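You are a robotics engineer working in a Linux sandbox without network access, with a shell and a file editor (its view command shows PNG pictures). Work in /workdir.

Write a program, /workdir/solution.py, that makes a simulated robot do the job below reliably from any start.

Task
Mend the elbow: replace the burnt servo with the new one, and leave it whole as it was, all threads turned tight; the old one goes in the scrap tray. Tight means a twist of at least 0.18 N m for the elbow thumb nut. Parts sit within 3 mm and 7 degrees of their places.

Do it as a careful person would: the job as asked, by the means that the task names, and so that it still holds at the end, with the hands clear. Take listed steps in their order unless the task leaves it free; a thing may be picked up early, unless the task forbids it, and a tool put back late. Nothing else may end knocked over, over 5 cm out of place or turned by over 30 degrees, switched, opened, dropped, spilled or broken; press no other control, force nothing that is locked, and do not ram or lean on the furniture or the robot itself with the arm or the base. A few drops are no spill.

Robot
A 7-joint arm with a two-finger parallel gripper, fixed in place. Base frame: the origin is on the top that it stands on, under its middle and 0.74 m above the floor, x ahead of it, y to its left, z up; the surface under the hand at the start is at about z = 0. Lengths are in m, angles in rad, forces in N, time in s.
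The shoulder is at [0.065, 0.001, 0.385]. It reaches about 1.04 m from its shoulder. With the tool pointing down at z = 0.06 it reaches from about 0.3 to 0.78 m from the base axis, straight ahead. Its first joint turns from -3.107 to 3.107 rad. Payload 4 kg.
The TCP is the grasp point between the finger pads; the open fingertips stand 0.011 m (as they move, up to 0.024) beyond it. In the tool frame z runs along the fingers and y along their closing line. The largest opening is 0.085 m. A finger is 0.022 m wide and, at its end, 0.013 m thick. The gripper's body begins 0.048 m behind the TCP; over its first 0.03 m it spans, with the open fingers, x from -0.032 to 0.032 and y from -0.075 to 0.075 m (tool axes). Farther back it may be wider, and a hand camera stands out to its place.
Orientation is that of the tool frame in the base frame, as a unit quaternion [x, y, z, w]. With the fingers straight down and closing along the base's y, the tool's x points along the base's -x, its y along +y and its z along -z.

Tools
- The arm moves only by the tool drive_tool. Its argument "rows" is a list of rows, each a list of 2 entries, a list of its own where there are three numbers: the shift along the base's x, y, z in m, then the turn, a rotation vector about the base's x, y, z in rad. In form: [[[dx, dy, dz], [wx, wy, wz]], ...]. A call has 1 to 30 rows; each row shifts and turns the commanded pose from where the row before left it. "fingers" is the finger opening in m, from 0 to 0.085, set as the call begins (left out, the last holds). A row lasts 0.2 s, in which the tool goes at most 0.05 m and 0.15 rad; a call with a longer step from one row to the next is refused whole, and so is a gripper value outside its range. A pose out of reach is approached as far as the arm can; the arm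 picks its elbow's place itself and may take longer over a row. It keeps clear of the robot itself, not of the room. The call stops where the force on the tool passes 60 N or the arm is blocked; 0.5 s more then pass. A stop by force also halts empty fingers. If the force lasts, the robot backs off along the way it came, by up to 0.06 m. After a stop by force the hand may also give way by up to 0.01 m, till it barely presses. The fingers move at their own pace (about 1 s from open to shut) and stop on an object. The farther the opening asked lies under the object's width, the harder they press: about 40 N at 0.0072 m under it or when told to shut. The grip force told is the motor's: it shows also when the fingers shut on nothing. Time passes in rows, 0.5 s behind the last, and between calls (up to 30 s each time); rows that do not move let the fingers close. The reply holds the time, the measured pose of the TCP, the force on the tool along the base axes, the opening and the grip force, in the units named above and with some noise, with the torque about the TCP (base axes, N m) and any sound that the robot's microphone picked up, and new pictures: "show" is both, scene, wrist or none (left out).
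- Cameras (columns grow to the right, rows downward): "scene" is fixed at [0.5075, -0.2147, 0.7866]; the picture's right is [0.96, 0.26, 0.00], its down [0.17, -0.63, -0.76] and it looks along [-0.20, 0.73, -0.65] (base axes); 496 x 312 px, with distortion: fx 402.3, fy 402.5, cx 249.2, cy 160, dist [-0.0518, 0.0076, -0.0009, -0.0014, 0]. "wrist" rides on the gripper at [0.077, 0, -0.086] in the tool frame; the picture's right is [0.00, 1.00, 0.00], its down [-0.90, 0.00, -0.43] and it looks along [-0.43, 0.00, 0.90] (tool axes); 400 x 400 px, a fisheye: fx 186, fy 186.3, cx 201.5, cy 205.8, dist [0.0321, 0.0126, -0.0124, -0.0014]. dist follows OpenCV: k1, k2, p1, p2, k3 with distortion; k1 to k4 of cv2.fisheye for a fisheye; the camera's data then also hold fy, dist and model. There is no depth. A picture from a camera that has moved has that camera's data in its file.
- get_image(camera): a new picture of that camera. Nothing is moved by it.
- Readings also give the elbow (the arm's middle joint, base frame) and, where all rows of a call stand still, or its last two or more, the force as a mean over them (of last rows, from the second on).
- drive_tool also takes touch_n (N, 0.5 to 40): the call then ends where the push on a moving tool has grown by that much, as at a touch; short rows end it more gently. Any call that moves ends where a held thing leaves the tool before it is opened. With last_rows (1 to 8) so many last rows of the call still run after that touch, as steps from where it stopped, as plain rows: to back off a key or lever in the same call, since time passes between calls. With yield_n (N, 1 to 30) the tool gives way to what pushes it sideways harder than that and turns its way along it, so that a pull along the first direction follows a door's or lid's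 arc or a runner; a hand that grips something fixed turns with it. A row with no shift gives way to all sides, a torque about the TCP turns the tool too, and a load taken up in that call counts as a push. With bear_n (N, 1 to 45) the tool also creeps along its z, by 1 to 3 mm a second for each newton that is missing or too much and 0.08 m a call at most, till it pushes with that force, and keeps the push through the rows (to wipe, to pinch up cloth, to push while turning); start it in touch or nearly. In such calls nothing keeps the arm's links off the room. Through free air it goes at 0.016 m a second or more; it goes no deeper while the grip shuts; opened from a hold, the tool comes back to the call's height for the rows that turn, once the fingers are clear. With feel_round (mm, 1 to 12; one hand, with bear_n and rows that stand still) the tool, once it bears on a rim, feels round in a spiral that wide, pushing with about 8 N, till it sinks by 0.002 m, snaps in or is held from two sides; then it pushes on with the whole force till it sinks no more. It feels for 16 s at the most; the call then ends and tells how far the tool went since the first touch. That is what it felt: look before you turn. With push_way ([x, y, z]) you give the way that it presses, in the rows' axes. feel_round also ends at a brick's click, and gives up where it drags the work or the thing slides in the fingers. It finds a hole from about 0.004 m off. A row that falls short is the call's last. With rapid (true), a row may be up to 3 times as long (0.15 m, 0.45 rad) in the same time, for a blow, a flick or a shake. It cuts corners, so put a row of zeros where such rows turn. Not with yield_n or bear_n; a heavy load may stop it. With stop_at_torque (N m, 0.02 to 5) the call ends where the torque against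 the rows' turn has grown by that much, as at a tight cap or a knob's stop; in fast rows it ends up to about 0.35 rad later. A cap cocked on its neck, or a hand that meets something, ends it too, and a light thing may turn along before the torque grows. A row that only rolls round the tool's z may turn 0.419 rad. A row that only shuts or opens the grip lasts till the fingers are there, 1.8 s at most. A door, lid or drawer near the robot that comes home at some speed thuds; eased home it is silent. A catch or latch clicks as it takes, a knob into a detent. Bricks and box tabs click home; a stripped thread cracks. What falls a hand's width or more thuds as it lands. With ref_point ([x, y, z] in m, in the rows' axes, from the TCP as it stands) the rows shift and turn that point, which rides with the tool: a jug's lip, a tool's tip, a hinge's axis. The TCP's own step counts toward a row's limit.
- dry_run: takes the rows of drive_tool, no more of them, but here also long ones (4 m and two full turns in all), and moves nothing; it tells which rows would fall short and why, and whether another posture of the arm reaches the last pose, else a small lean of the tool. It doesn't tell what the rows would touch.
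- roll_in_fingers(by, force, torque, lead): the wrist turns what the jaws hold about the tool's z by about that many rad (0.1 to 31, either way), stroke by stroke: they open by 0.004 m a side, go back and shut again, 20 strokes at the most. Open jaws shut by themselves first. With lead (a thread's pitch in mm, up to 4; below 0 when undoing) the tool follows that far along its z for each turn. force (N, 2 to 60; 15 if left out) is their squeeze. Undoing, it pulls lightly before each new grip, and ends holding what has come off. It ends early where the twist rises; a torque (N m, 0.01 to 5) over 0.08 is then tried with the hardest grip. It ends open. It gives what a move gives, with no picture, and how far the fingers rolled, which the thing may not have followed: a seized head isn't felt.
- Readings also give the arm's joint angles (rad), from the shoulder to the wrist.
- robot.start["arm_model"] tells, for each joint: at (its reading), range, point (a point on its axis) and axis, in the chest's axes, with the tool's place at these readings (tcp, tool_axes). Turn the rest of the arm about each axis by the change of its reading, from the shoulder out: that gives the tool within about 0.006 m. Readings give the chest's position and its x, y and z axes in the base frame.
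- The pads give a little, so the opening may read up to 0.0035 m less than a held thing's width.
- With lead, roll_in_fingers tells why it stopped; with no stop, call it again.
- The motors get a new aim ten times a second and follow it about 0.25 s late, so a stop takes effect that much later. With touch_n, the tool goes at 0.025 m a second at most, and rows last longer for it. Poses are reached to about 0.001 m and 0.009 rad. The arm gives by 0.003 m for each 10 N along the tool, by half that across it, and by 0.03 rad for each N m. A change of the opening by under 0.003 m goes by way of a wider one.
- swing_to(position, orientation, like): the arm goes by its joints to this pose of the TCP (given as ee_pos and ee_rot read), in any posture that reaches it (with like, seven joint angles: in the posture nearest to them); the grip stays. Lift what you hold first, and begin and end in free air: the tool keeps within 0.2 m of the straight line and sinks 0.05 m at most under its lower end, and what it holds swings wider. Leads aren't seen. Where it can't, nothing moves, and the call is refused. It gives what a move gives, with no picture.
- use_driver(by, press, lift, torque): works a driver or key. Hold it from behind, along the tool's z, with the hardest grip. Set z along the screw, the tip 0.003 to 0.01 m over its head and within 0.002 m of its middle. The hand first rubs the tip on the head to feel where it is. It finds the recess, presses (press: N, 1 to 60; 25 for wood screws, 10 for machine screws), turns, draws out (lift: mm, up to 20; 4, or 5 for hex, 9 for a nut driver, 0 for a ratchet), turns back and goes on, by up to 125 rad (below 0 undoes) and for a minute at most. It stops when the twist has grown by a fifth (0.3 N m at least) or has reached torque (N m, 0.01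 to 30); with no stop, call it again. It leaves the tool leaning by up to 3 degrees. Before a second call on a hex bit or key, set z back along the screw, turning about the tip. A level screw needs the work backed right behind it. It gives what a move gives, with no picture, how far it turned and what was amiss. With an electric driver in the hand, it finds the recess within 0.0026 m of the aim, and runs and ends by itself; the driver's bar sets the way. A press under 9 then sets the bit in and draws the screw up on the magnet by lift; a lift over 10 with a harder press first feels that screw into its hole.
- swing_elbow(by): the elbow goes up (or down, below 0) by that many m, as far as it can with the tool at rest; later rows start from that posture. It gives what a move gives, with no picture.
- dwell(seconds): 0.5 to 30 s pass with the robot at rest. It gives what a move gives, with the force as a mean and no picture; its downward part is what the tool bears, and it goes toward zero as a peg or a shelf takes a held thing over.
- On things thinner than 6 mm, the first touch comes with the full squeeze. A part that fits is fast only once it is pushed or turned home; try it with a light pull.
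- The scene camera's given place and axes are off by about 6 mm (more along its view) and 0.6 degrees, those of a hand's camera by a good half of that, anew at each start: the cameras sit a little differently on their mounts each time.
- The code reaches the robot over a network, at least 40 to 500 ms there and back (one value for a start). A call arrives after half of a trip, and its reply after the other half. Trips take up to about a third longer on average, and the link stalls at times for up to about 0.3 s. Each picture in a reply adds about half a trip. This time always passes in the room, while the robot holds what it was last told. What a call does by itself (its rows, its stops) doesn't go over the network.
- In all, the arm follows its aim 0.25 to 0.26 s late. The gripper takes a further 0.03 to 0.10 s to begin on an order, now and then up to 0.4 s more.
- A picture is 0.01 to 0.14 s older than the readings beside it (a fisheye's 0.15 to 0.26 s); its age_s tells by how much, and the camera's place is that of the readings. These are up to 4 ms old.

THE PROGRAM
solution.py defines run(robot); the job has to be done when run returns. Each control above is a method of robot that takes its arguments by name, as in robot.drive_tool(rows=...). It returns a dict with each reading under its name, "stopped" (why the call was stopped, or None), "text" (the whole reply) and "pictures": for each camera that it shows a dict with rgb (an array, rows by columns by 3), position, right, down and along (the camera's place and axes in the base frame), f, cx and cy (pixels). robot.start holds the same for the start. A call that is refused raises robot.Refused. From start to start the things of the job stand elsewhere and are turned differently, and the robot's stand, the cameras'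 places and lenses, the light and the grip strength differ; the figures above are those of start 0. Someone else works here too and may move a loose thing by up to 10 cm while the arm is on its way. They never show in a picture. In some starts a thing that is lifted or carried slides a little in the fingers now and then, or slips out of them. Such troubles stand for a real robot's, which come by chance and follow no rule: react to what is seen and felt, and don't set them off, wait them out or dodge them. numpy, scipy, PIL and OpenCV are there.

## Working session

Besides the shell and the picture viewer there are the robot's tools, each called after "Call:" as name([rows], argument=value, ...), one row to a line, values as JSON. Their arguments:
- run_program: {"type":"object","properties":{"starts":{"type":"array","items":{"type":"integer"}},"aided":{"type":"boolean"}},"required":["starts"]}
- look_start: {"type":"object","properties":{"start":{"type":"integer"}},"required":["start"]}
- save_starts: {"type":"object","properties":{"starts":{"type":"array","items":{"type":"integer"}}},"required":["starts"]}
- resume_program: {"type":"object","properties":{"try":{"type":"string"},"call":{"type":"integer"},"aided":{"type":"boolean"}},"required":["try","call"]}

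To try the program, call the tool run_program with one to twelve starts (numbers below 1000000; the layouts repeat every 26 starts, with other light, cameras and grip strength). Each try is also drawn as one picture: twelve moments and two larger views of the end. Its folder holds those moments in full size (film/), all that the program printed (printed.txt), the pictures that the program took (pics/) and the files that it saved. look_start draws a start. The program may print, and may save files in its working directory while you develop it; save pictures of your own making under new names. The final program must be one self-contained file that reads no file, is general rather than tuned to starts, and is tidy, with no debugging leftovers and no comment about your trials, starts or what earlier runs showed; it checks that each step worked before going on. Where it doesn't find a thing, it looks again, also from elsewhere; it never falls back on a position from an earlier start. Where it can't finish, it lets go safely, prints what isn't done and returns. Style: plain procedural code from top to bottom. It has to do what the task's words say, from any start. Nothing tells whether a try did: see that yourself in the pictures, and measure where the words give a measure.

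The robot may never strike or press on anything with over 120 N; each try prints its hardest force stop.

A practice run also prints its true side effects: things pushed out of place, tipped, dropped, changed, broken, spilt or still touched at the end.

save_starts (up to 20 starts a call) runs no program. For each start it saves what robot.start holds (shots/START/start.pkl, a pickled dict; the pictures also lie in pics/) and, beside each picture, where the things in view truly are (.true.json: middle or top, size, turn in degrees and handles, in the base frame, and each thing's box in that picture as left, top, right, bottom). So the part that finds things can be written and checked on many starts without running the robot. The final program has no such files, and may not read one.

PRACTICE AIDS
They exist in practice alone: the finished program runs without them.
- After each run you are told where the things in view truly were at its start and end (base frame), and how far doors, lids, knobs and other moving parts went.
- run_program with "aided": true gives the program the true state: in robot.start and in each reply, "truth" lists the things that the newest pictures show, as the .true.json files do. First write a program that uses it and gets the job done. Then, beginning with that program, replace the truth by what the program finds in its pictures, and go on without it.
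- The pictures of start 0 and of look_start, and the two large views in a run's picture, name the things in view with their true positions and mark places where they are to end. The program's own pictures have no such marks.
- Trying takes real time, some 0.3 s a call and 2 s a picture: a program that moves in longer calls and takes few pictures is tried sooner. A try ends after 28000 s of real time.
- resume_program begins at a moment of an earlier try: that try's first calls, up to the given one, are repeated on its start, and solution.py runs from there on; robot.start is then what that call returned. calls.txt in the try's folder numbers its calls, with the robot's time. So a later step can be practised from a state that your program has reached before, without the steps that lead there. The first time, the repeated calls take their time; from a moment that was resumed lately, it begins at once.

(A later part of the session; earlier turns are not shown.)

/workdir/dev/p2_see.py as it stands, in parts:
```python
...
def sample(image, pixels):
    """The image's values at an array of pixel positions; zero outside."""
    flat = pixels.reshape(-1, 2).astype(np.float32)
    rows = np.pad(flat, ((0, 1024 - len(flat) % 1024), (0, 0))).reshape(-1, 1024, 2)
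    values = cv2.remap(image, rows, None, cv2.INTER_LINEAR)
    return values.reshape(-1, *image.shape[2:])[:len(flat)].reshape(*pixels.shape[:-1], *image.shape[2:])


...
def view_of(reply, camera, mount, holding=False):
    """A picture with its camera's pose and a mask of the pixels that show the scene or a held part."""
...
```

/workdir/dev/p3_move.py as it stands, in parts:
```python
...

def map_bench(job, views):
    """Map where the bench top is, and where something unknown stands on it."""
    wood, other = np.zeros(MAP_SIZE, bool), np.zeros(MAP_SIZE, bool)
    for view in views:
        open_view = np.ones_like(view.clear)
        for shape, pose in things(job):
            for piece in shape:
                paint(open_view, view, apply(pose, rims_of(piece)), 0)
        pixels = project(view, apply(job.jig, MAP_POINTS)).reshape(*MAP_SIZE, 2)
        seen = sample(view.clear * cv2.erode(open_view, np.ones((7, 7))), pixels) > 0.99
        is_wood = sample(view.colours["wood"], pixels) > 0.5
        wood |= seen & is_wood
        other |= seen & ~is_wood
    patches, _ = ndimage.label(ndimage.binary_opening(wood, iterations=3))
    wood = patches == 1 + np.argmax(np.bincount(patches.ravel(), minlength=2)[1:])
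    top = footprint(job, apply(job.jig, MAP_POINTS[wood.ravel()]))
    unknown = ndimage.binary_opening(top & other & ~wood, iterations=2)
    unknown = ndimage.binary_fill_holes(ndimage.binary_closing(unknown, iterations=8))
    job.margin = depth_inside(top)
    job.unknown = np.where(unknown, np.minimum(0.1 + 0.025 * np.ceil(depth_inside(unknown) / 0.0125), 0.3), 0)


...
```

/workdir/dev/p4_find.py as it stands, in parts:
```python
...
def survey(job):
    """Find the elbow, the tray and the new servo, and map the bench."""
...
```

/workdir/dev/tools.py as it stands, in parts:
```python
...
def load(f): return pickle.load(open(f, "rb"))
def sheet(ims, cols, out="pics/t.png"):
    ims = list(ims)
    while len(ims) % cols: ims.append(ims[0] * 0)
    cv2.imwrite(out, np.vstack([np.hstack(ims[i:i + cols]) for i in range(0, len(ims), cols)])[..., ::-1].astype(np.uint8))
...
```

```bash
cd /workdir && cat dev/p5_job.py; cat dev/build.sh dev/wrap.py dev/extra.py dev/all.py
```

```text
# ---------------------------------------------------------------- choosing grips and places

SLACK = 0.017
TRIES = 8
NUDGES = [(0, 0), (0.0012, 0), (-0.0012, 0), (0, 0.0012), (0, -0.0012)]


def seat_tool(job, part, grip):
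    """The tool's pose that puts a part, held so, on its seat; a nut may be turned any way."""
    turns = np.arange(0, 2 * PI, PI / 12) if part.screwed else [0]
    return min((seat_of(job, part) @ frame(yaw=yaw) @ inverse(grip) for yaw in turns), key=lambda t: abs(twist(t)))


def suits_seat(job, part, grip, width, room):
    """Whether the hand, holding the part so, can bring it to its seat and open there."""
    tool = seat_tool(job, part, grip)
    return (abs(twist(tool)) < MOST_TWIST and tool[2, 2] < -0.99
            and clearance(job, room, tool, points_on(hand_shape(width + SLACK / 2)))[0] > 0)


def grip_options(job, part):
    """The ways to grip a part where it is, best first: its pose in the tool frame, its width, the opening."""
    room, options = room_among(job, things(job, but=part)), []
    for (yaw, width), spot, pitch, slack in product(part.grips, part.spots, (0, -0.3, 0.3), (SLACK, SLACK / 2)):
        height = part.rise - PAD + 0.011 * abs(pitch)
        tool = within_reach(part.pose @ pointing_down(*spot, height, yaw, pitch) @ frame(z=-PAD))
        grip = inverse(tool) @ part.pose
        gap = clearance(job, room, tool, points_on(hand_shape(width + slack)))[0]
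        blocked = any(distance(tool, old) < 0.008 and abs(tool[:3, 1] @ old[:3, 1]) > 0.95 for old in job.blocked)
        cost = 30 * max(0.02 - gap, 0) + 2 * abs(pitch) + 4 * abs(grip[1, 2]) + 15 * np.hypot(*spot)
        cost += 0.1 * abs(twist(tool)) + 0.1 * abs(twist(seat_tool(job, part, grip))) + 0.4 * (slack < SLACK)
        cost += 0 if suits_seat(job, part, grip, width, room) else 1
        if abs(twist(tool)) < MOST_TWIST and gap > 0 and not blocked:
            options.append((cost, grip, width, width + slack))
    return [option[1:] for option in sorted(options, key=lambda option: option[0])]


def free_spot(job):
    """A pose on the bare bench where the held part can be set down and taken up again.

    It lies close by, with room all round, and the way to it leads over the jig as little as may be.
    """
    part, here = job.held, job.aim @ job.grip
    known, new_servo = things(job), job.parts[-1]
    if part is not new_servo and not on_seat(job, new_servo, 0.01):
        known.append(([solid(disc(45), 0, 44)], new_servo.pose))
    room = room_among(job, known)
    yaw, width = part.grips[0]
    points = np.vstack([points_on(part.shape), apply(inverse(job.grip), points_on(hand_shape(job.width + SLACK))),
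                        apply(pointing_down(z=part.rise, yaw=yaw), points_on(hand_shape(width + SLACK)[:-1]))])
    places = grid(np.arange(-0.45, 0.45, 0.01), np.arange(-0.3, 0.3, 0.01), [0])
    spots = job.jig @ spread(places, yaws(np.arange(4) * PI / 2))
    tools = spots @ inverse(job.grip)
    rim = at_height(part.shape[0].outline[::4], 0) @ spots[:, :3, :3].transpose(0, 2, 1) + spots[:, None, :3, 3]
    margin = job.margin[cells_of(job, rim)[:2]].min(1)
    usable = (margin > 0.015) & (radius(tools) > 0.29) & (radius(tools) < 0.71) & (abs(twist(tools)) < 2.4)
    spots, tools, margin = spots[usable], tools[usable], margin[usable]
    gap = np.concatenate([clearance(job, room, some, points) for some in np.array_split(spots, 10)])
    ways = spots[:, :3, 3] - here[:3, 3]
    over_jig = sum(depth_in(JIG[0], apply(inverse(job.jig), here[:3, 3] + share * ways)) > -0.01
                   for share in np.linspace(0, 1, 20)) / 20
    cost = np.linalg.norm(ways[:, :2], axis=1) * (1 + 2 * over_jig) + 0.03 * abs(twist(tools) - twist(job.aim))
    cost += 20 * np.maximum(0.03 - gap, 0) + 8 * np.maximum(0.045 - margin, 0) + 3 * np.maximum(0.35 - radius(tools), 0)
    for k in np.argsort(cost)[:200:10]:
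        if gap[k] > 0.004 and can_reach(job, tools[k]):
            return spots[k]
    raise RuntimeError(f"there is no room on the bench for the {part.name}")


# ---------------------------------------------------------------- handling parts

def holds(job):
    return abs(job.reply["gripper_width"] - job.width + 0.001) < 0.004


def fit_in_hand(job, view, grip, leeway):
    pose, share, _ = fit([view], job.held.shape, view.tool @ grip, leeway, axes=view.tool @ frame(z=PAD))
    return inverse(view.tool) @ (by_pins(view, pose) if job.held.shape is HORN else pose), share


def watch(job):
    """Measure how the held part lies in the fingers. False if it has slid, or is gone."""
    if not holds(job):
        return False
    view, before = look(job), job.grip
    sag = 0.04 if len(job.held.shape[0].outline) > 100 else 0.008
    job.grip, share = fit_in_hand(job, view, before, [0.0003, 0.001, 0.002, 0.015, sag, 0.05])
    slides = [frame(*shift) for shift in grid([-0.007, 0, 0.007], [0], [-0.009, -0.003, 0.003, 0.009])]
    slides += [frame(z=0.02, turn=(0, pitch, 0)) @ frame(z=-0.02) for pitch in (-0.4, -0.25, -0.1, 0.1, 0.25, 0.4)]
    slid, best = max((fit_in_hand(job, view, slide @ before, [0.003, 0.001, 0.003, 0.015, 0.06, 0.05])
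                      for slide in slides), key=lambda result: result[1])
    if best > share + 0.15:
        job.grip = slid
    return max(share, best) > 0.45 and distance(job.grip, before) < 0.003 and angle(job.grip, before) < 0.1


def let_go(job):
    """Open the fingers and draw the hand back from the part."""
    part, job.held = job.held, None
    part.pose = tool_pose(job.reply) @ job.grip
    set_fingers(job, job.width + SLACK)
    move(job, job.aim @ frame(z=-0.05), step=0.012)


def note_loss(job):
    """The held part has left the fingers: find where it has come to rest."""
    part, job.held = job.held, None
    part.pose = tool_pose(job.reply) @ job.grip
    rise(job, max(job.aim[2, 3], 0.16))
    set_fingers(job, 0.07)
    find(job, part)


def roll(job, **how):
    take_reply(job, job.robot.roll_in_fingers(**how))
    return job.reply["text"]


def unscrew(job):
    """Turn the nut between the fingers off its stud; False if it isn't held in the end."""
    return any("come off" in roll(job, by=-31, force=25, torque=0.6, lead=-1) for _ in range(5))


def tighten(job):
    """Run the nut down its stud and give it a last firm turn; False if the twist never rises."""
    if not any("rose to the torque" in roll(job, by=31, force=15, torque=0.25, lead=1) for _ in range(4)):
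        return False
    roll(job, by=1, force=15, torque=0.33, lead=1)
    return True


def drag_clear(job, part):
    """Press on a part that the fingers can't get round, and slide it out into the open."""
    room = room_among(job, things(job, but=part))
    body = points_on(part.shape) + 0.002 * UP
    ways = np.array([[frame(*length * way) @ part.pose for length in (0.01, 0.02, 0.035)] for way in NORMALS])
    gaps = np.minimum(clearance(job, room, ways, body), job.margin[cells_of(job, ways[..., :3, 3])[:2]].ravel() - 0.02)
    shift = ways[np.argmax(gaps.reshape(len(ways), -1).sum(1)), -1] @ inverse(part.pose)
    top = max(piece.z1 for piece in part.shape if depth_in(piece, np.zeros((1, 2)))[0] > -0.011)
    presses = [within_reach(part.pose @ pointing_down(*spot, top + finger_reach(0), yaw), (0, 0, finger_reach(0)))
               for spot, yaw in product(part.spots[np.hypot(*part.spots.T) < 0.03], ANGLES)]
    presses = [tool for tool in presses if abs(twist(tool)) < MOST_TWIST]
    hand = points_on(hand_shape(0))
    tool = max(presses, key=lambda tool: min(clearance(job, room, [tool, shift @ tool], hand).min(), 0.01)
               - 0.1 * distance(tool, part.pose) - 0.001 * abs(twist(tool)))
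    set_fingers(job, 0)
    if not (on_bench(job, part, 0.03) and travel(job, raised(tool, 0.015))):
        raise RuntimeError(f"the {part.name} is out of the hand's reach")
    move(job, raised(tool, -0.006), step=0.002, touch_n=3)
    move(job, shift @ job.aim, step=0.002, bear_n=6)
    move(job, raised(job.aim, 0.06), step=0.02)
    set_fingers(job, 0.06)
    part.pose = shift @ part.pose
    relocate(job, part)


def close_in(job, part):
    """Bring the open fingers round the part, looking at it on the way. False if they don't get there."""
    options = (option for option in grip_options(job, part)[:24] if can_reach(job, part.pose @ inverse(option[0])))
    job.grip, job.width, opening = next(options, (None, None, None))
    if job.grip is None:
        drag_clear(job, part)
        return False
    set_fingers(job, opening)
    views = []
    for height in (0.06, 0):
        was, tool = part.pose, raised(part.pose @ inverse(job.grip), height)
        if height:
            arrived = travel(job, tool)
        else:
            arrived = move(job, raised(tool, 0.035)) and move(job, tool, step=0.004, touch_n=4)
            arrived = arrived or distance(job.aim, tool) < 0.003
        views.append(look(job))
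        seen = confirm(job, part, views[-1:]) or height > 0 and search(job, part, views)
        unmoved = seen and distance(was, part.pose) < (0.015 if height else 0.004) and angle(was, part.pose) < 0.3
        if not (arrived and unmoved):
            if unmoved and on_bench(job, part, 0.015):
                job.blocked.append(raised(tool, -height))
            rise(job, tool[2, 3] + 0.06)
            if not seen:
                find(job, part)
            return False
    return confirm(job, part, views)


def pick_up(job, part):
    """Grip the part, unscrewing it if need be, and lift it clear. False if it isn't held in the end."""
    if not close_in(job, part):
        return False
    job.grip = inverse(tool_pose(job.reply)) @ part.pose
    threaded = part.screwed and on_seat(job, part, part.lead)
    if threaded and not unscrew(job):
        rise(job, job.aim[2, 3] + 0.06)
        return False
    set_fingers(job, 0)
    job.held = part
    if not holds(job):
        let_go(job)
        return False
    job.grip, _ = fit_in_hand(job, look(job), job.grip, [0.0003, 0.0015, 0.003 if threaded else 0.001, 0.02, 0.01, 0.08])
    if not move(job, raised(job.aim, part.lead + 0.008), step=0.003, touch_n=15) and holds(job):
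        raise RuntimeError(f"the {part.name} doesn't come free")
    return True


def put_down(job):
    """Set the held part down on the bare bench, and see where it stands."""
    part = job.held
    for _ in range(TRIES):
        if not holds(job):
            return note_loss(job)
        spot = free_spot(job)
        if travel(job, raised(spot @ inverse(job.grip), 0.025)):
            watch(job)
            tool = spot @ inverse(job.grip)
            if holds(job):
                move(job, raised(tool, -0.012), step=0.002, touch_n=2.5)
            if holds(job) and job.aim[2, 3] < tool[2, 3] + 0.012:
                let_go(job)
                part.pose = spot
                return relocate(job, part)
        if holds(job):
            job.unknown[footprint(job, apply(spot, points_on(part.shape)))] = 0.1
    raise RuntimeError(f"the {part.name} can't be set down")


def insert(job):
    """Lower the held part onto its seat. False if it has slid in the fingers or doesn't go in."""
    part = job.held
    rest = 0.0078 if part.screwed else 0.002
    if not (suits_seat(job, part, job.grip, job.width, room_among(job, things(job)))
            and travel(job, raised(seat_tool(job, part, job.grip), part.lead + 0.012))):
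        return False
    for nudge in NUDGES:
        if not watch(job):
            return False
        tool = seat_tool(job, part, job.grip) @ frame(*nudge)
        for height in (0.007, 0.003):
            move(job, raised(tool, part.lead + height), step=0.003, touch_n=4)
        lowest = job.aim[2, 3]
        for force in (4, 8):
            move(job, raised(tool, -0.005), step=0.001, touch_n=force)
            lowest = min(lowest, job.aim[2, 3])
        if not holds(job):
            return False
        if lowest < tool[2, 3] + rest:
            return True
        move(job, raised(job.aim, tool[2, 3] + part.lead + 0.012 - job.aim[2, 3]), step=0.003, touch_n=15)
    return False


# ---------------------------------------------------------------- the steps of the job

def take_off(job, part):
    """Take a part off the jig and leave it on the bench."""
    for _ in range(TRIES):
        if pick_up(job, part):
            put_down(job)
        if on_bench(job, part):
            return
    raise RuntimeError(f"the {part.name} doesn't come off")


def in_tray(job, part):
    return np.all(np.abs(apply(inverse(job.tray), part.pose[:3, 3])) < [0.06, 0.045, 0.02])


def tray_tool(job):
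    """The tool's pose that sets the held part in the middle of the tray, the fingers along its long side."""
    tools = [job.tray @ frame(z=0.004, yaw=yaw) @ inverse(job.grip) for yaw in np.arange(4) * PI / 2]
    tools = [tool for tool in tools if abs(tool[:3, 1] @ job.tray[:3, 0]) > 0.7]
    return within_reach(min(tools, key=lambda tool: abs(twist(tool))), job.grip[:3, 3])


def lay_in_tray(job):
    """Set the held part down in the tray, after seeing from close by that the tray still stands there."""
    part = job.held
    for _ in range(TRIES):
        was = job.tray
        arrived = travel(job, raised(tray_tool(job), 0.07))
        if not holds(job):
            return note_loss(job)
        view = look(job)
        paint(view.clear, view, apply(view.tool @ job.grip, points_on(part.shape)), 0)
        if not sight_tray(job, [view]):
            find_tray(job)
        elif arrived and distance(was, job.tray) < 0.02:
            tool = tray_tool(job)
            move(job, raised(tool, 0.05))
            move(job, raised(tool, -0.015), step=0.003, touch_n=2.5)
            if job.aim[2, 3] < tool[2, 3] + 0.02:
                let_go(job)
                views = [look(job)]
                return sight_tray(job, views) and (confirm(job, part, views) or search(job, part, views))
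    raise RuntimeError("the scrap tray can't be reached")


def scrap(job, part):
    """Take the burnt servo out and leave it in the tray."""
    for _ in range(TRIES):
        if pick_up(job, part):
            lay_in_tray(job)
        if in_tray(job, part):
            return
    raise RuntimeError(f"the {part.name} doesn't get into the tray")


def put_on(job, part):
    """Take a part from the bench and fit it; a nut is turned tight."""
    for _ in range(TRIES):
        if not pick_up(job, part):
            continue
        if not insert(job):
            put_down(job)
            continue
        tight = not part.screwed or tighten(job)
        let_go(job)
        views = [look(job)]
        if not (confirm(job, part, views, seat_of(job, part)) or confirm(job, part, views)):
            find(job, part)
        if tight and on_seat(job, part, 0.002):
            return
    raise RuntimeError(f"the {part.name} doesn't go onto its seat")


def check_tray(job, part):
    """See that the burnt servo still lies in the tray, and put it back if not."""
    find_tray(job)
    if not confirm(job, part, [look(job)]):
        find(job, part)
    if not in_tray(job, part):
        scrap(job, part)


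def stand_back(job):
    """Leave the hand open and empty, well over the bench."""
    if job.held and holds(job):
        try:
            put_down(job)
        except (RuntimeError, job.robot.Refused):
            move(job, raised(job.aim, -job.aim[2, 3]), step=0.004, touch_n=3)
    if job.held:
        let_go(job)
    rise(job, 0.25)


def run(robot):
    job = SimpleNamespace(robot=robot, parts=new_parts(), mount=np.zeros(6), jig=None, tray=None, held=None, blocked=[])
    take_reply(job, robot.start)
    *nuts, bridge, forearm, horn, burnt_servo, new_servo = job.parts
    steps = [("survey the bench", survey)]
    steps += [(f"take off the {part.name}", take_off, part) for part in (*nuts, bridge, forearm, horn)]
    steps += [("put the burnt servo in the scrap tray", scrap, burnt_servo)]
    steps += [(f"fit the {part.name}", put_on, part) for part in (new_servo, horn, forearm, bridge, *nuts)]
    steps += [("check the scrap tray", check_tray, burnt_servo)]
    try:
        while steps:
            _, action, *part = steps[0]
            action(job, *part)
            steps.pop(0)
        print("Done: the new servo is in, both nuts are tight, and the burnt servo is in the tray.")
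    except (RuntimeError, robot.Refused) as trouble:
        print(f"Stopped, as {trouble}. Not done: {'; '.join(step[0] for step in steps)}.")
    stand_back(job)
#!/bin/bash
# build.sh [dev] [extra.py]
cd /workdir; cat dev/p[0-9]_*.py > solution.py
if [ "$1" = dev ]; then [ -n "$2" ] && cat $2 >> solution.py; cat dev/wrap.py >> solution.py; fi
python3 -c "import ast;ast.parse(open('solution.py').read())" && wc -l solution.py


# ================================================================ dev wrapper
import pickle as _pk, time as _tm, traceback as _tb
np.set_printoptions(suppress=True, linewidth=250)
_L = SimpleNamespace(f=None, n=0, depth=0, job=None, truth={}, pics=0)
def _log(*a):
    print("  " * _L.depth + " ".join(str(x) for x in a), file=_L.f, flush=True)
def _rel(T):
    if T is None: return None
    if _L.job is not None and _L.job.jig is not None: T = inverse(_L.job.jig) @ T
    return "(%.1f %.1f %.1f y%.1f t%.1f)" % (*(T[:3, 3] * 1000), np.degrees(yaw_of(T)), np.degrees(np.arccos(min(1, abs(T[2, 2])))))
class _Proxy:
    def __init__(s, r): s.r, s.start, s.Refused = r, r.start, r.Refused
    def __getattr__(s, name):
        def call(**k):
            r = getattr(s.r, name)(**k); _L.n += 1
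            if name == "dry_run":
                if "fall short" in r["text"]: _log("#%d dry" % _L.n, r["text"][:200].replace("\n", " "))
                return r
            skip = ("t:", "ee_", "contact_f", "wrist_t", "gripper_w", "grip_f", "joint a", "elbow:", "chest", "joints allow", "stopped", "stops so", "truth")
            ex = " | ".join(l for l in r["text"].split("\n") if not l.startswith(skip))
            o = {a: (round(b, 4) if isinstance(b, float) else b) for a, b in k.items() if a != "rows"}
            _log("#%d t%.0f" % (_L.n, r["t"]), name[:5], len(k.get("rows", [])), o or "", _rel(tool_pose(r)), "F", r["contact_force"], "w%.1f" % (r["gripper_width"] * 1000), "q7 %.2f el %.2f" % (r["joint angles"][6], r["elbow"][2]), "STOP " + r["stopped"][:70] if r["stopped"] else "", ex[:260] if "show" not in k else "")
            if r.get("pictures"):
                j = _L.job
                _pk.dump({**r, "_state": dict(mount=j.mount, jig=j.jig, tray=j.tray, held=j.held and j.held.name, grip=getattr(j, "grip", None), width=getattr(j, "width", None), poses={p.name: p.pose for p in j.parts})}, open("c%03d.pkl" % _L.n, "wb"))
                _L.truth = r.get("truth", [])
            return r
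        return call
def _true(part):
    key = "nut" if part.screwed else part.name
    c = [t for t in _L.truth if key in t["name"] and "centre" in t]
    if not c: return ""
    off = {"horn": (0, 0, -.01), "forearm": (-.015, 0, -.012), "bridge": (0, 0, -.005), "nut": (0, 0, -.0075)}.get(key, (0, 0, -.022))
    ref = part.pose if part.pose is not None and part is not _L.job.held else tool_pose(_L.job.reply)
    t = min(c, key=lambda t: np.linalg.norm(np.array(t["centre"]) - ref[:3, 3]))
    return "TRUE " + _rel(frame(*t["centre"], np.radians(t["yaw"])) @ frame(*off)) + " tilt %d" % t["tilt"]
def _trace(name, enter=True):
    fn = globals()[name]
    def g(job, *a, **k):
        _L.job = job
        part = a[0] if a and hasattr(a[0], "name") else job.held
        if enter: _log(">", name, part.name if part else ""); _L.depth += 1
        t0 = _tm.process_time(); _L.shares = []
        try: res = fn(job, *a, **k)
        finally: _L.depth -= enter
        if name in ("confirm", "search", "find"): _log("<", name, part.name, res, _rel(part.pose), _true(part), "shares", _L.shares)
        elif name in ("watch", "pick_up"): _log("<", name, res, "grip", np.round(job.grip[:3, 3] * 1000, 1), np.round(np.degrees(job.grip[:2, 2]), 1), _rel(tool_pose(job.reply) @ job.grip), _true(part) if name == "watch" else "", "shares", _L.shares[:1], max(_L.shares[1:] or [0]))
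        elif name == "free_spot": _log("<", name, part.name, _rel(res))
        elif name == "calibrate": _log("<", name, res, _L.shares, np.round(job.mount * 1000, 1), np.round(job.jig[:3, 3] * 1000, 1), np.round(np.degrees(yaw_of(job.jig)), 1))
        elif name == "sight_tray": _log("<", name, res, _rel(job.tray), _L.shares)
        elif name == "insert": _log("<", name, res, _rel(tool_pose(job.reply) @ job.grip))
        elif name == "survey": _pk.dump({k: v for k, v in vars(job).items() if k != "robot"}, open("survey.pkl", "wb"))
        return res
    globals()[name] = g
for _n in ("survey", "take_off", "scrap", "put_on", "pick_up", "put_down", "insert", "find", "find_tray", "note_loss", "lay_in_tray", "check_tray", "drag_clear", "stand_back"): _trace(_n)
for _n in ("confirm", "search", "watch", "free_spot", "calibrate", "sight_tray"): _trace(_n, False)
_fit = fit
def fit(*a, **k):
    r = _fit(*a, **k); _L.shares = getattr(_L, "shares", []) + [round(float(r[1]), 2)]; return r
_run = run
def run(robot):
    _L.f = open("log.txt", "w")
    try: _run(_Proxy(robot))
    except Exception: _log(_tb.format_exc()); print(_tb.format_exc()[-700:])
    print("calls", _L.n, "cpu %.0f" % _tm.process_time())
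def run(robot):
    job = SimpleNamespace(robot=robot, parts=new_parts(), mount=np.zeros(6), jig=None, tray=None, held=None)
    take_reply(job, robot.start)
    survey(job)
    for part, limits in zip(job.parts[:2], ((), (0.4, 0.5, 0.65, 0.8, 1.1, 1.5))):
        close_in(job, part)
        _log("LOOSE", roll(job, by=-7, force=25, torque=0.6, lead=-1)[-300:].replace("\n", " | "))
        _log("TIGHT", tighten(job), job.reply["text"][-300:].replace("\n", " | "))
        def state(tag):
            r = job.robot.drive_tool(rows=[STILL] * 4, show="wrist")
            _log(tag, "hand yaw %.1f" % np.degrees(yaw_of(tool_pose(r))), r["wrist_torque"], _true(part))
        state("T0")
        if not limits:
            set_fingers(job, 0); set_fingers(job, 0)
            state("T0")
            for k in range(9):
                job.robot.drive_tool(rows=[[[0, 0, 0], [0, 0, -0.004]]] * 3)
                state("TIGHTEN")
            for k in range(22):
                job.robot.drive_tool(rows=[[[0, 0, 0], [0, 0, 0.004]]] * 3)
                state("UNDO")
        for t in limits:
            _log("LIMIT", t, roll(job, by=3, force=15, torque=t, lead=1)[-300:].replace("\n", " | "))
            state("AFTER")
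        take_reply(job, job.robot.drive_tool(rows=[STILL], fingers=0.045))
        rise(job, 0.2)
import glob as _g
for _f in sorted(_g.glob('/workdir/dev/p[0-9]_*.py')) + ['/workdir/dev/tools.py']: exec(compile(open(_f).read(), _f, 'exec'))
```

```bash
cd /workdir && cat dev/tools.py; cat dev/odd.py; ls dev runs | head -100
```

```text
import pickle, glob, json, os, sys, time
np.set_printoptions(suppress=True, linewidth=200)
def load(f): return pickle.load(open(f, "rb"))
def sheet(ims, cols, out="pics/t.png"):
    ims = list(ims)
    while len(ims) % cols: ims.append(ims[0] * 0)
    cv2.imwrite(out, np.vstack([np.hstack(ims[i:i + cols]) for i in range(0, len(ims), cols)])[..., ::-1].astype(np.uint8))
def overlay(view, things, centre, half=45, size=400, others=(), mount=None, draw=True):
    k = size / (2 * half)
    c = project(view, np.array(centre, float), mount)
    M = np.array([[k, 0, -(c[0] - half) * k], [0, k, -(c[1] - half) * k]])
    im = cv2.warpAffine(view.lens["rgb"], M, (size, size), flags=cv2.INTER_CUBIC)
    for shape, pose in things if draw else []:
        P = apply(pose, edges_of(shape)[0])
        P = P[~hidden(P, camera_pose(view, mount)[:3, 3], [*things, *others])]
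        for u in project(view, P, mount):
            u = (u - c + half) * k
            cv2.circle(im, (int(u[0] * 16), int(u[1] * 16)), 14, (0, 255, 0), -1, cv2.LINE_AA, 4)
    return im
def ortho(view, T, z, xr, yr, res, grid=0.005):
    X, Y = np.meshgrid(np.arange(xr[0], xr[1], res), np.arange(yr[1], yr[0], -res))
    uv = project(view, apply(T, np.stack([X, Y, X * 0 + z], -1))).astype(np.float32)
    im = cv2.remap(view.lens["rgb"], uv[..., 0], uv[..., 1], cv2.INTER_CUBIC)
    if grid:
        for x in np.arange(np.ceil(xr[0] / grid) * grid, xr[1], grid):
            for y in np.arange(np.ceil(yr[0] / grid) * grid, yr[1], grid):
                big = abs(x / grid / 4 - round(x / grid / 4)) < 1e-6 and abs(y / grid / 4 - round(y / grid / 4)) < 1e-6
                cv2.circle(im, (int(round((x - xr[0]) / res)), int(round((yr[1] - y) / res))), 2 if big else 1, (0, 0, 255) if big else (0, 200, 0), -1)
    return im

def tpose(t, name=None):
    """truth -> pose of my part frame"""
    n = t["name"]; yaw = np.radians(t["yaw"])
    if "top" in t: return frame(*t["top"][:2], 0, yaw)
    T = frame(*t["centre"], yaw)
    off = {"horn": (0, 0, -.01), "servo": (0, 0, -.022), "forearm": (-.015, 0, -.012), "bridge": (0, 0, -.005), "nut": (0, 0, -.0075), "leaflet": (0,0,0), "flange": (0,0,0)}
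    for k, o in off.items():
        if k in n: return T @ frame(*o)
    return T
SH = {"horn": HORN, "servo": SERVO, "forearm": FOREARM, "bridge": BRIDGE, "nut": NUT, "scrap": TRAY}
def shape_of(n):
    for k, v in SH.items():
        if k in n: return v
def classes(v):
    C={'wood':(90,70,30),'white':(255,255,255),'grey':(120,160,120),'dark':(120,0,160),'orange':(255,150,0),'red':(255,0,0),'blue':(0,80,255)}
    im=np.zeros(v.rgb.shape)
    for k,c in C.items():
        a=v.colours[k][...,None]*(0.5 if k=='grey' else 1); im=im*(1-a)+a*np.array(c)
    return (im*v.clear[...,None]).astype(np.uint8)
ELB = JIG + shifted(SERVO,-.011,0,.022)+shifted(HORN,0,0,.059)+shifted(FOREARM,.05,0,.071)+shifted(BRIDGE,0,0,.084)+shifted(NUT,0,.05,.094)+shifted(NUT,0,-.05,.094)
def err(T, G, sym=2*PI):
    d=(inverse(G)@T); return np.round(np.r_[d[:3,3]*1000, np.degrees((yaw_of(d)+sym/2)%sym-sym/2)],1)
def tru(r,name):
    return [t for t in r if name in t['name']]
def job_at(run, c):
    job = SimpleNamespace(**load(f"runs/{run}/survey.pkl")); r = load(f"runs/{run}/c{c:03d}.pkl"); st = r["_state"]
    job.mount, job.jig, job.tray, job.grip, job.width, job.held = st["mount"], st["jig"], st["tray"], st["grip"], st["width"], None
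    job.parts, job.blocked = new_parts(), []
    for p in job.parts:
        p.pose = st["poses"][p.name]
        if p.name == st["held"]: job.held = p
    job.reply, job.aim = r, tool_pose(r)
    return job, r, view_of(r, "wrist", job.mount, holding=job.held is not None)
"""odd.py RUNPREFIX : unusual events in the logs"""
import sys, re, glob
for d in sorted(glob.glob(f"/workdir/runs/{sys.argv[1]}*")):
    L = open(d + "/log.txt").read().split("\n"); print("=====", d.split("/")[-1]); step = ""; last = ""; shown = None; n = 0
    for l in L:
        s = l.strip()
        if l.startswith("> "): step = s; 
        if s.startswith("#"): last = s.split()[0]
        if s.startswith("> insert"): n = 0
        if s.startswith("< watch") : n += 1
        odd = (" False" in s and s.startswith("<")) or s.startswith(("> find", "> note_loss", "Traceback", "< find")) or "Error" in s or (s.startswith("> put_down") and "put_on" in step)
        odd |= s.startswith("< search") and "survey" not in step and "scrap" not in step
        odd |= "STOP" in s and not any(k in s for k in ("force on the tool changed", "come off", "rose to the torque"))
        odd |= bool(re.search("sound|thud|crack|click|heard", s))
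        odd |= s.startswith("< insert True") and n > 1
        odd |= "STOP" in s and "'touch_n': 15" in s
        if s.startswith("#") and " F [" in s:
            F = [float(x) for x in s.split(" F [")[1].split("]")[0].split(",")]
            odd |= max(map(abs, F)) > 12
        if odd:
            if shown != step: print(step); shown = step
            print("   ", last if not s.startswith("#") else "", s[:int(sys.argv[2]) if len(sys.argv) > 2 else 210])
dev:
all.py
base.py
build.sh
cal0.py
dims.py
dims2.py
extra.py
ins.py
m6.npy
m6b.npy
mkresume.py
mounts.pkl
odd.py
p1_model.py
p2_see.py
p3_move.py
p4_find.py
p5_job.py
survey.py
tmpview.py
tools.py
vis.py
wrap.py
x1.py
x2.py

runs:
002_start1
004_start6
005_start6
006_start6
007_start6
008_start6
009_start6
010_start6
011_start6
012_start0
012_start14
012_start15
012_start17
012_start2
012_start5
013_start11
013_start13
013_start16
013_start18
013_start21
013_start24
013_start26
013_start8
014_start5
014_start6
015_start6
016_start6
017_start6
018_start0
018_start14
018_start15
018_start16
018_start18
018_start24
019_start16
020_start16
021_start105
021_start107
021_start108
021_start111
021_start113
021_start114
021_start116
021_start123
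021_start124
021_start126
021_start127
021_start129
```

```bash
cd /workdir && ls -lt dev /tmp/*.py 2>/dev/null | head -20; cat dev/tmpview.py | head -40; nproc; ls runs/021_start116 | head -20; python3 - <<'E'
import pickle
s=pickle.load(open('runs/021_start116/survey.pkl','rb'));print(s.keys())
E
grep -n "show" runs/021_start116/log.txt | head -12
```

```text
-rw-r--r-- 1 agent agent 1435 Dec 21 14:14 /tmp/c.py
-rw-r--r-- 1 agent agent 1258 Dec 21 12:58 /tmp/b.py
-rw-r--r-- 1 agent agent 1713 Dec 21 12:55 /tmp/a.py
-rw-r--r-- 1 agent agent 1335 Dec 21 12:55 /tmp/hd.py

dev:
total 164
-rw-r--r-- 1 agent agent  3676 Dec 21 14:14 tools.py
-rw-r--r-- 1 agent agent  1281 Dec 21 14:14 mkresume.py
-rw-r--r-- 1 agent agent  4612 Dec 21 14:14 wrap.py
-rw-r--r-- 1 agent agent 16485 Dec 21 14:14 p5_job.py
-rw-r--r-- 1 agent agent  9502 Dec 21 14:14 p4_find.py
-rw-r--r-- 1 agent agent  8511 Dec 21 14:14 p1_model.py
-rw-r--r-- 1 agent agent 12818 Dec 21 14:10 p2_see.py
-rw-r--r-- 1 agent agent  1317 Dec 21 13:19 extra.py
-rw-r--r-- 1 agent agent  9186 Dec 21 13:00 p3_move.py
-rw-r--r-- 1 agent agent   998 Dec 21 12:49 ins.py
-rw-r--r-- 1 agent agent  1400 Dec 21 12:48 odd.py
-rw-r--r-- 1 agent agent   970 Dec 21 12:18 x2.py
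-rw-r--r-- 1 agent agent   580 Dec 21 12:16 tmpview.py
exec(open('dev/all.py').read())
import glob
best={}
for f in sorted(glob.glob('runs/014_start6/c*.pkl')):
    r=load(f); w=round(r['gripper_width']*1000/3)*3
    best.setdefault(w,f)
print(best)
ims=[]
for w in (27,45,63,84):
    if w not in best: continue
    r=load(best[w]); v=view_of(r,'wrist',load('runs/014_start6/c179.pkl')['_state']['mount'])
    T=v.tool@np.array([[0,0,1,0],[1,0,0,0],[0,1,0,0],[0,0,0,1.]])   # X=tool y, Y=tool z, Z=tool x
    im=ortho(v,T,0.006,(-0.1,0.1),(-0.06,0.04),0.00025,grid=0.005)
    ims.append(np.clip((im/255.)**0.6*255,0,255))
sheet(ims,2)
2
c003.pkl
c005.pkl
c007.pkl
c009.pkl
c011.pkl
c013.pkl
c015.pkl
c025.pkl
c028.pkl
c033.pkl
c040.pkl
c044.pkl
c049.pkl
c052.pkl
c057.pkl
c064.pkl
c068.pkl
c073.pkl
c076.pkl
c078.pkl
dict_keys(['parts', 'mount', 'jig', 'tray', 'held', 'reply', 'aim', 'margin', 'unknown'])
4:  #3 t3 drive 1 {'show': 'both'} (426.5 303.6 360.0 y-0.0 t0.0) F [-1.0, -0.3, -0.4] w85.4 q7 2.37 el 0.77  
6:  #5 t11 drive 1 {'show': 'wrist'} (504.0 154.0 350.3 y-71.0 t0.2) F [-0.6, 0.0, 0.0] w85.4 q7 1.62 el 0.77  
8:  #7 t15 drive 1 {'show': 'wrist'} (504.3 153.7 350.4 y-160.9 t0.1) F [-0.5, 0.5, 0.2] w85.4 q7 0.18 el 0.76  
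10:  #9 t20 drive 1 {'show': 'wrist'} (504.0 153.4 350.0 y109.5 t0.2) F [-0.6, 1.0, 0.2] w85.4 q7 -1.22 el 0.75  
13:  #11 t28 drive 1 {'show': 'wrist'} (-2.3 -0.8 169.9 y64.7 t0.2) F [0.8, 0.3, 0.1] w85.4 q7 -1.03 el 0.69  
15:  #13 t32 drive 1 {'show': 'wrist'} (0.4 1.2 199.8 y154.5 t0.3) F [0.4, -1.2, 0.1] w85.4 q7 0.19 el 0.72  
17:  #15 t37 drive 1 {'show': 'wrist'} (1.1 0.8 159.4 y-115.2 t0.2) F [-0.4, 0.7, 0.7] w85.4 q7 1.43 el 0.70  
31:    #25 t68 drive 1 {'show': 'wrist'} (1.0 -49.4 181.1 y179.9 t0.2) F [0.3, 0.3, -0.5] w44.9 q7 0.64 el 0.70  
35:    #28 t73 drive 1 {'show': 'wrist'} (0.1 -49.8 120.5 y179.9 t0.2) F [0.4, 0.1, -0.3] w44.9 q7 0.65 el 0.68  
42:    #33 t290 drive 1 {'show': 'wrist'} (0.7 -49.9 132.9 y-10.2 t0.5) F [0.5, 0.1, 0.0] w27.8 q7 2.78 el 0.62  
51:    #40 t310 drive 1 {'show': 'wrist'} (-58.5 118.5 52.6 y89.6 t0.4) F [-0.5, -0.4, -0.3] w27.8 q7 -0.68 el 0.67  
56:    #44 t319 drive 1 {'show': 'wrist'} (-60.0 117.7 77.3 y89.6 t0.4) F [-0.4, -0.9, 0.7] w44.2 q7 -0.71 el 0.68  
```

```bash
cd /workdir && cat /tmp/c.py
```

```text
exec(open('dev/all.py').read())
can_reach=lambda job,tool: True
ims=[]
for run in sorted(glob.glob("runs/018_*")+glob.glob("runs/021_*")):
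    sv=load(run+"/survey.pkl"); job=SimpleNamespace(**sv); job.parts=new_parts(); job.blocked=[]
    for p in job.parts[:-1]: p.pose=seat_of(job,p)
    ns=job.parts[-1]
    rs=[load(f) for f in sorted(glob.glob(run+"/c*.pkl"))[1:7]]
    views=[view_of(r,"wrist",job.mount) for r in rs]
    P=[tpose(t) for r in rs for t in r["truth"] if t["name"]=="new servo"][0]
    tray=job.tray; job.tray=None; map_bench(job,views); job.tray=tray
    t=time.time(); ok=search(job,ns,views[:3]); out=[run[9:],ok,err(ns.pose,P)[[0,1,3]] if ok else "", "%.1fs"%(time.time()-t)]
    map_bench(job,views); t=time.time()
    for p in job.parts[:5]:
        job.grip,job.width,_=grip_options(job,p)[0]; job.aim=p.pose@inverse(job.grip); job.held=p
        p.pose=free_spot(job); job.held=None
    for p in job.parts[:5]+[ns]:
        L=inverse(job.jig)@p.pose; g,w,o=grip_options(job,p)[0]; room=room_among(job,things(job,but=p))
        out.append("(%d %d|%d%s)"%(L[0,3]*1000,L[1,3]*1000,1000*clearance(job,room,p.pose@inverse(g),points_on(hand_shape(o)))[0],"" if suits_seat(job,p,g,w,room) else "!"))
    print(*out,"%.0fs"%(time.time()-t))
    H=height_map(job,things(job)); im=np.dstack([np.clip(H/0.3,0,1)*255,(job.margin>0)*80,(H>0)*150]).transpose(1,0,2)[::-1]
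    ims.append(im[20:-30,70:-70])
sheet(ims,5)
```

```bash
cd /workdir && cat > /tmp/d.py <<'E'
exec(open('dev/all.py').read())
ims=[]
for run in ["runs/018_start0","runs/021_start116","runs/021_start123"]:
    sv=load(run+"/survey.pkl"); job=SimpleNamespace(**sv)
    rs=[load(f) for f in sorted(glob.glob(run+"/c*.pkl"))[1:7]]
    for r in rs[:]:
        v=view_of(r,"wrist",job.mount); im=r["pictures"]["wrist"]["rgb"].copy()
        w=(v.colours["wood"]*v.clear>0.5).astype(np.uint8)
        cs,_=cv2.findContours(w,cv2.RETR_LIST,cv2.CHAIN_APPROX_NONE); cv2.drawContours(im,cs,-1,(0,255,0),1)
        ims.append(im[:330,20:380])
sheet(ims,6)
E
python3 /tmp/d.py
```

```text
(no output)
```

View /workdir/pics/t.png

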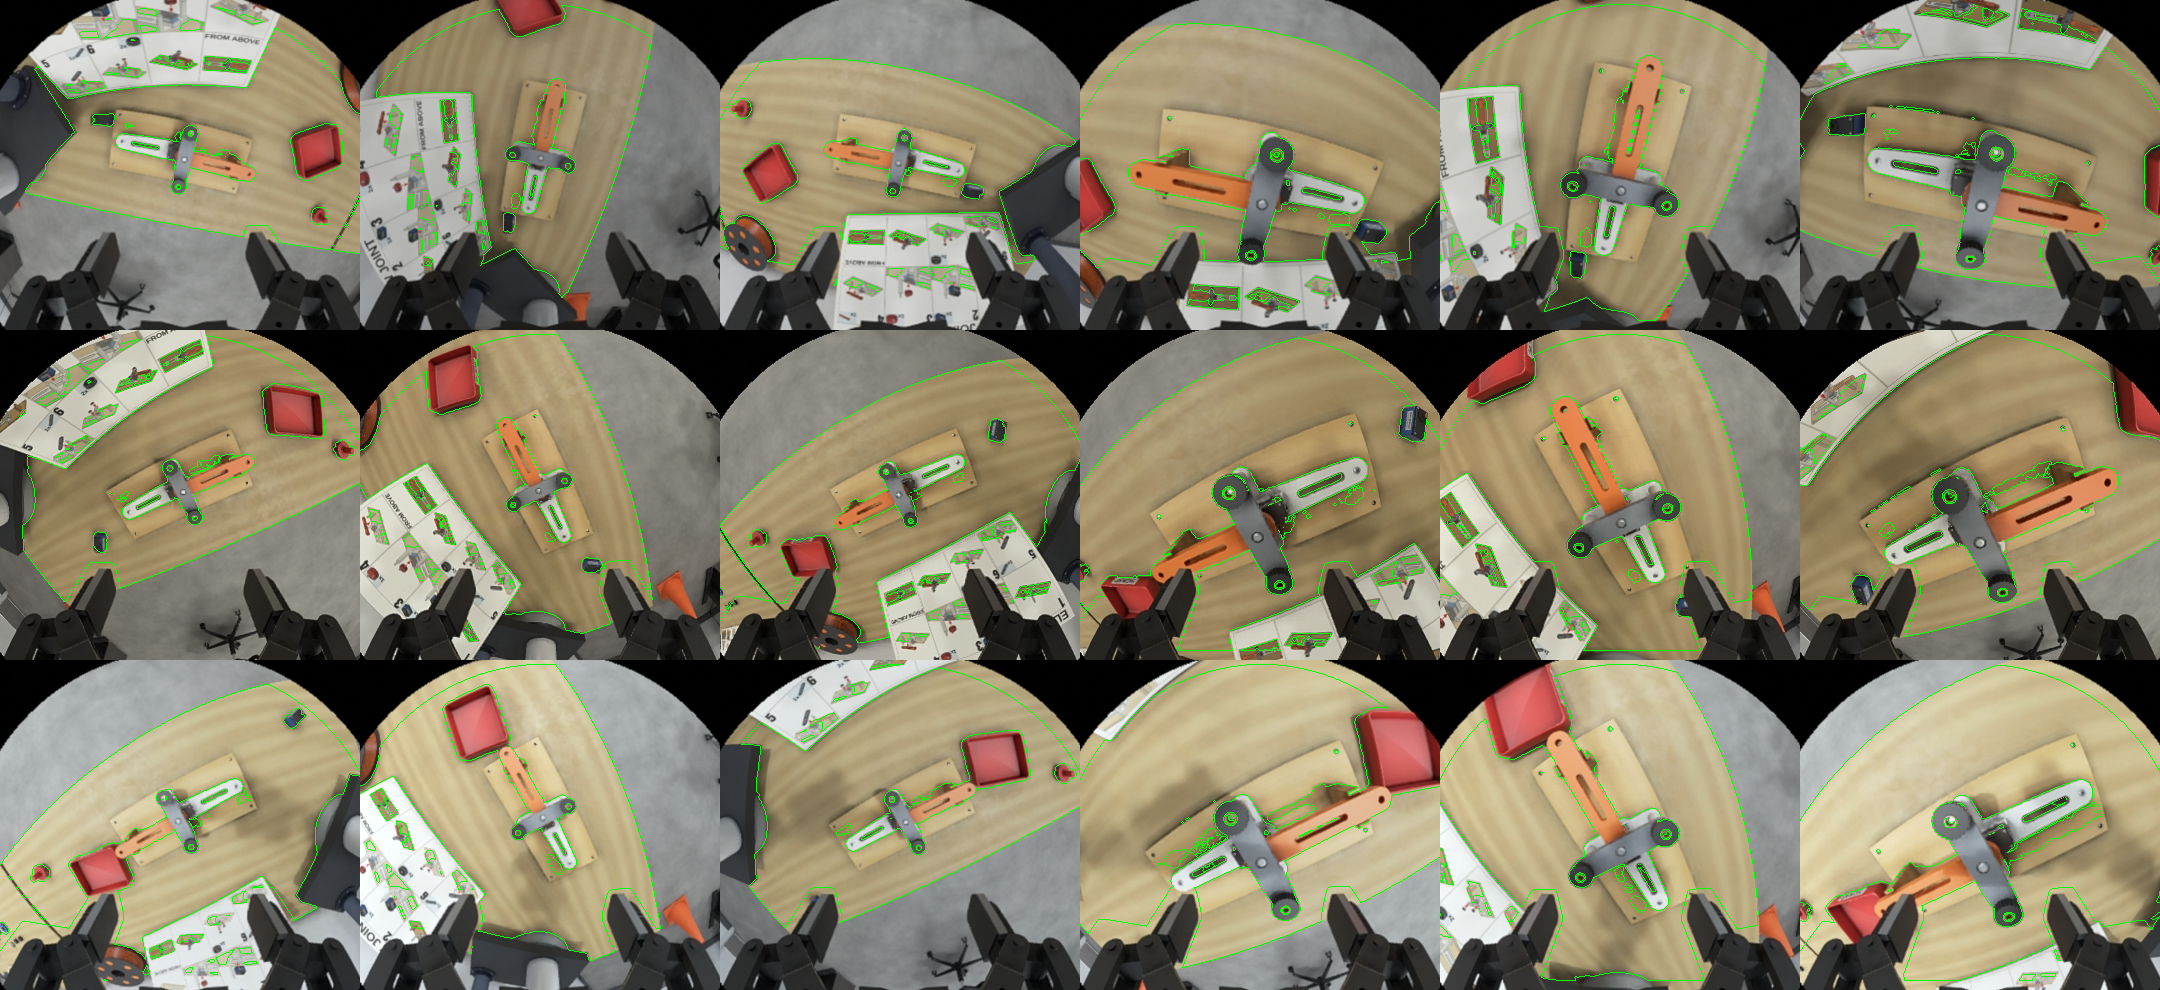

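```bash
cd /workdir && python3 - <<'E'
s=open('dev/p3_move.py').read()
s=s.replace('''def map_bench(job, views):''','''def largest_patch(mask, thinnest):
    patches, _ = ndimage.label(ndimage.binary_opening(mask, iterations=thinnest))
    return patches == 1 + np.argmax(np.bincount(patches.ravel(), minlength=2)[1:])


def map_bench(job, views):''')
s=s.replace('''        is_wood = sample(view.colours["wood"], pixels) > 0.5
''','''        is_wood = sample(largest_patch(view.clear * view.colours["wood"] > 0.5, 2).astype(np.float32), pixels) > 0.5
''')
s=s.replace('''    patches, _ = ndimage.label(ndimage.binary_opening(wood, iterations=3))
    wood = patches == 1 + np.argmax(np.bincount(patches.ravel(), minlength=2)[1:])
''','''    wood = largest_patch(wood, 3)
''')
open('dev/p3_move.py','w').write(s)
E
python3 /tmp/c.py
```

```text
start0 True [-1.6 -0.2  0.9] 11.9s (0 -129|14) (170 170|31) (110 -139|33) (250 -29|32) (-79 -139|35) (-197 42|27) 20s
start14 True [-0.3  0.7  0.8] 4.2s (140 -139|33) (300 240|21) (220 -69|31) (300 -49|31) (390 210|29) (45 -124|5) 18s
start15 True [ 0.4 -0.  -1.1] 8.9s (0 -129|14) (60 130|33) (-109 -139|33) (120 -139|33) (170 120|31) (-385 -11|98) 21s
start16 True [0.3 1.2 0.2] 9.5s (0 -129|14) (70 140|33) (130 190|31) (120 -139|33) (-79 -139|35) (-23 147|21) 19s
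start18 True [-0.7  0.4 -0.3] 6.8s (30 -129|26) (60 130|23) (140 -149|43) (290 -99|37) (140 140|31) (184 -19|1) 19s
start24 True [-0.2 -3.   1.4] 5.8s (0 -129|14) (90 110|26) (110 -139|33) (-139 -149|43) (220 -39|33) (-274 132|71) 19s
start105 True [-1.9  2.   0.2] 8.9s (0 -129|14) (-59 130|33) (-109 -139|33) (120 -139|33) (70 130|23) (-221 -58|100) 19s
start107 True [ 0.8 -0.9  0.7] 10.8s (70 -139|33) (60 130|33) (190 140|52) (180 -139|31) (-179 -139|36) (-46 -116|6) 19s
start108 True [1.1 0.6 0.3] 5.8s (0 -129|14) (60 130|23) (110 -139|33) (180 140|32) (-79 -139|35) (-186 -115|100) 18s
start111 True [1.9 0.5 0.8] 5.3s (0 -129|14) (-59 130|33) (-109 -139|33) (120 -139|33) (110 140|33) (-253 -43|100) 18s
start113 True [-2.4 -1.  -0.4] 10.3s (0 -129|14) (-89 110|28) (-109 -139|33) (120 -139|33) (220 -19|33) (-211 43|81) 19s
start114 True [ 1.   1.1 -0.3] 5.5s (0 -129|14) (-89 120|31) (-109 -139|33) (120 -139|33) (220 10|38) (-229 29|100) 21s
start116 True [-1.7 -0.4 -1. ] 7.4s (0 -129|14) (60 130|33) (-109 -139|33) (120 -139|33) (160 120|32) (-259 -33|100) 19s
start123 True [-0.4  0.6  1.2] 12.2s (0 -129|14) (0 130|21) (70 170|30) (120 -139|33) (-79 -139|35) (-357 -94|100) 20s
start124 True [ 0.8 -1.2  0.5] 5.2s (0 -129|14) (-69 140|31) (-109 -139|33) (120 -139|33) (10 140|26) (-238 -70|100) 19s
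start126 True [ 0.1  1.9 -0.4] 4.9s (0 -129|14) (-59 130|33) (110 -139|33) (250 -9|36) (-79 -139|35) (-189 -64|100) 19s
start127 True [-2.1  1.2  0.3] 6.0s (0 -129|14) (60 150|34) (-49 170|31) (120 -139|33) (-79 -139|35) (-211 -93|100) 18s
start129 True [-0.4 -0.3 -0. ] 8.1s (0 -129|14) (-79 130|33) (110 -139|33) (280 -129|31) (-79 -139|35) (-208 40|80) 20s
```

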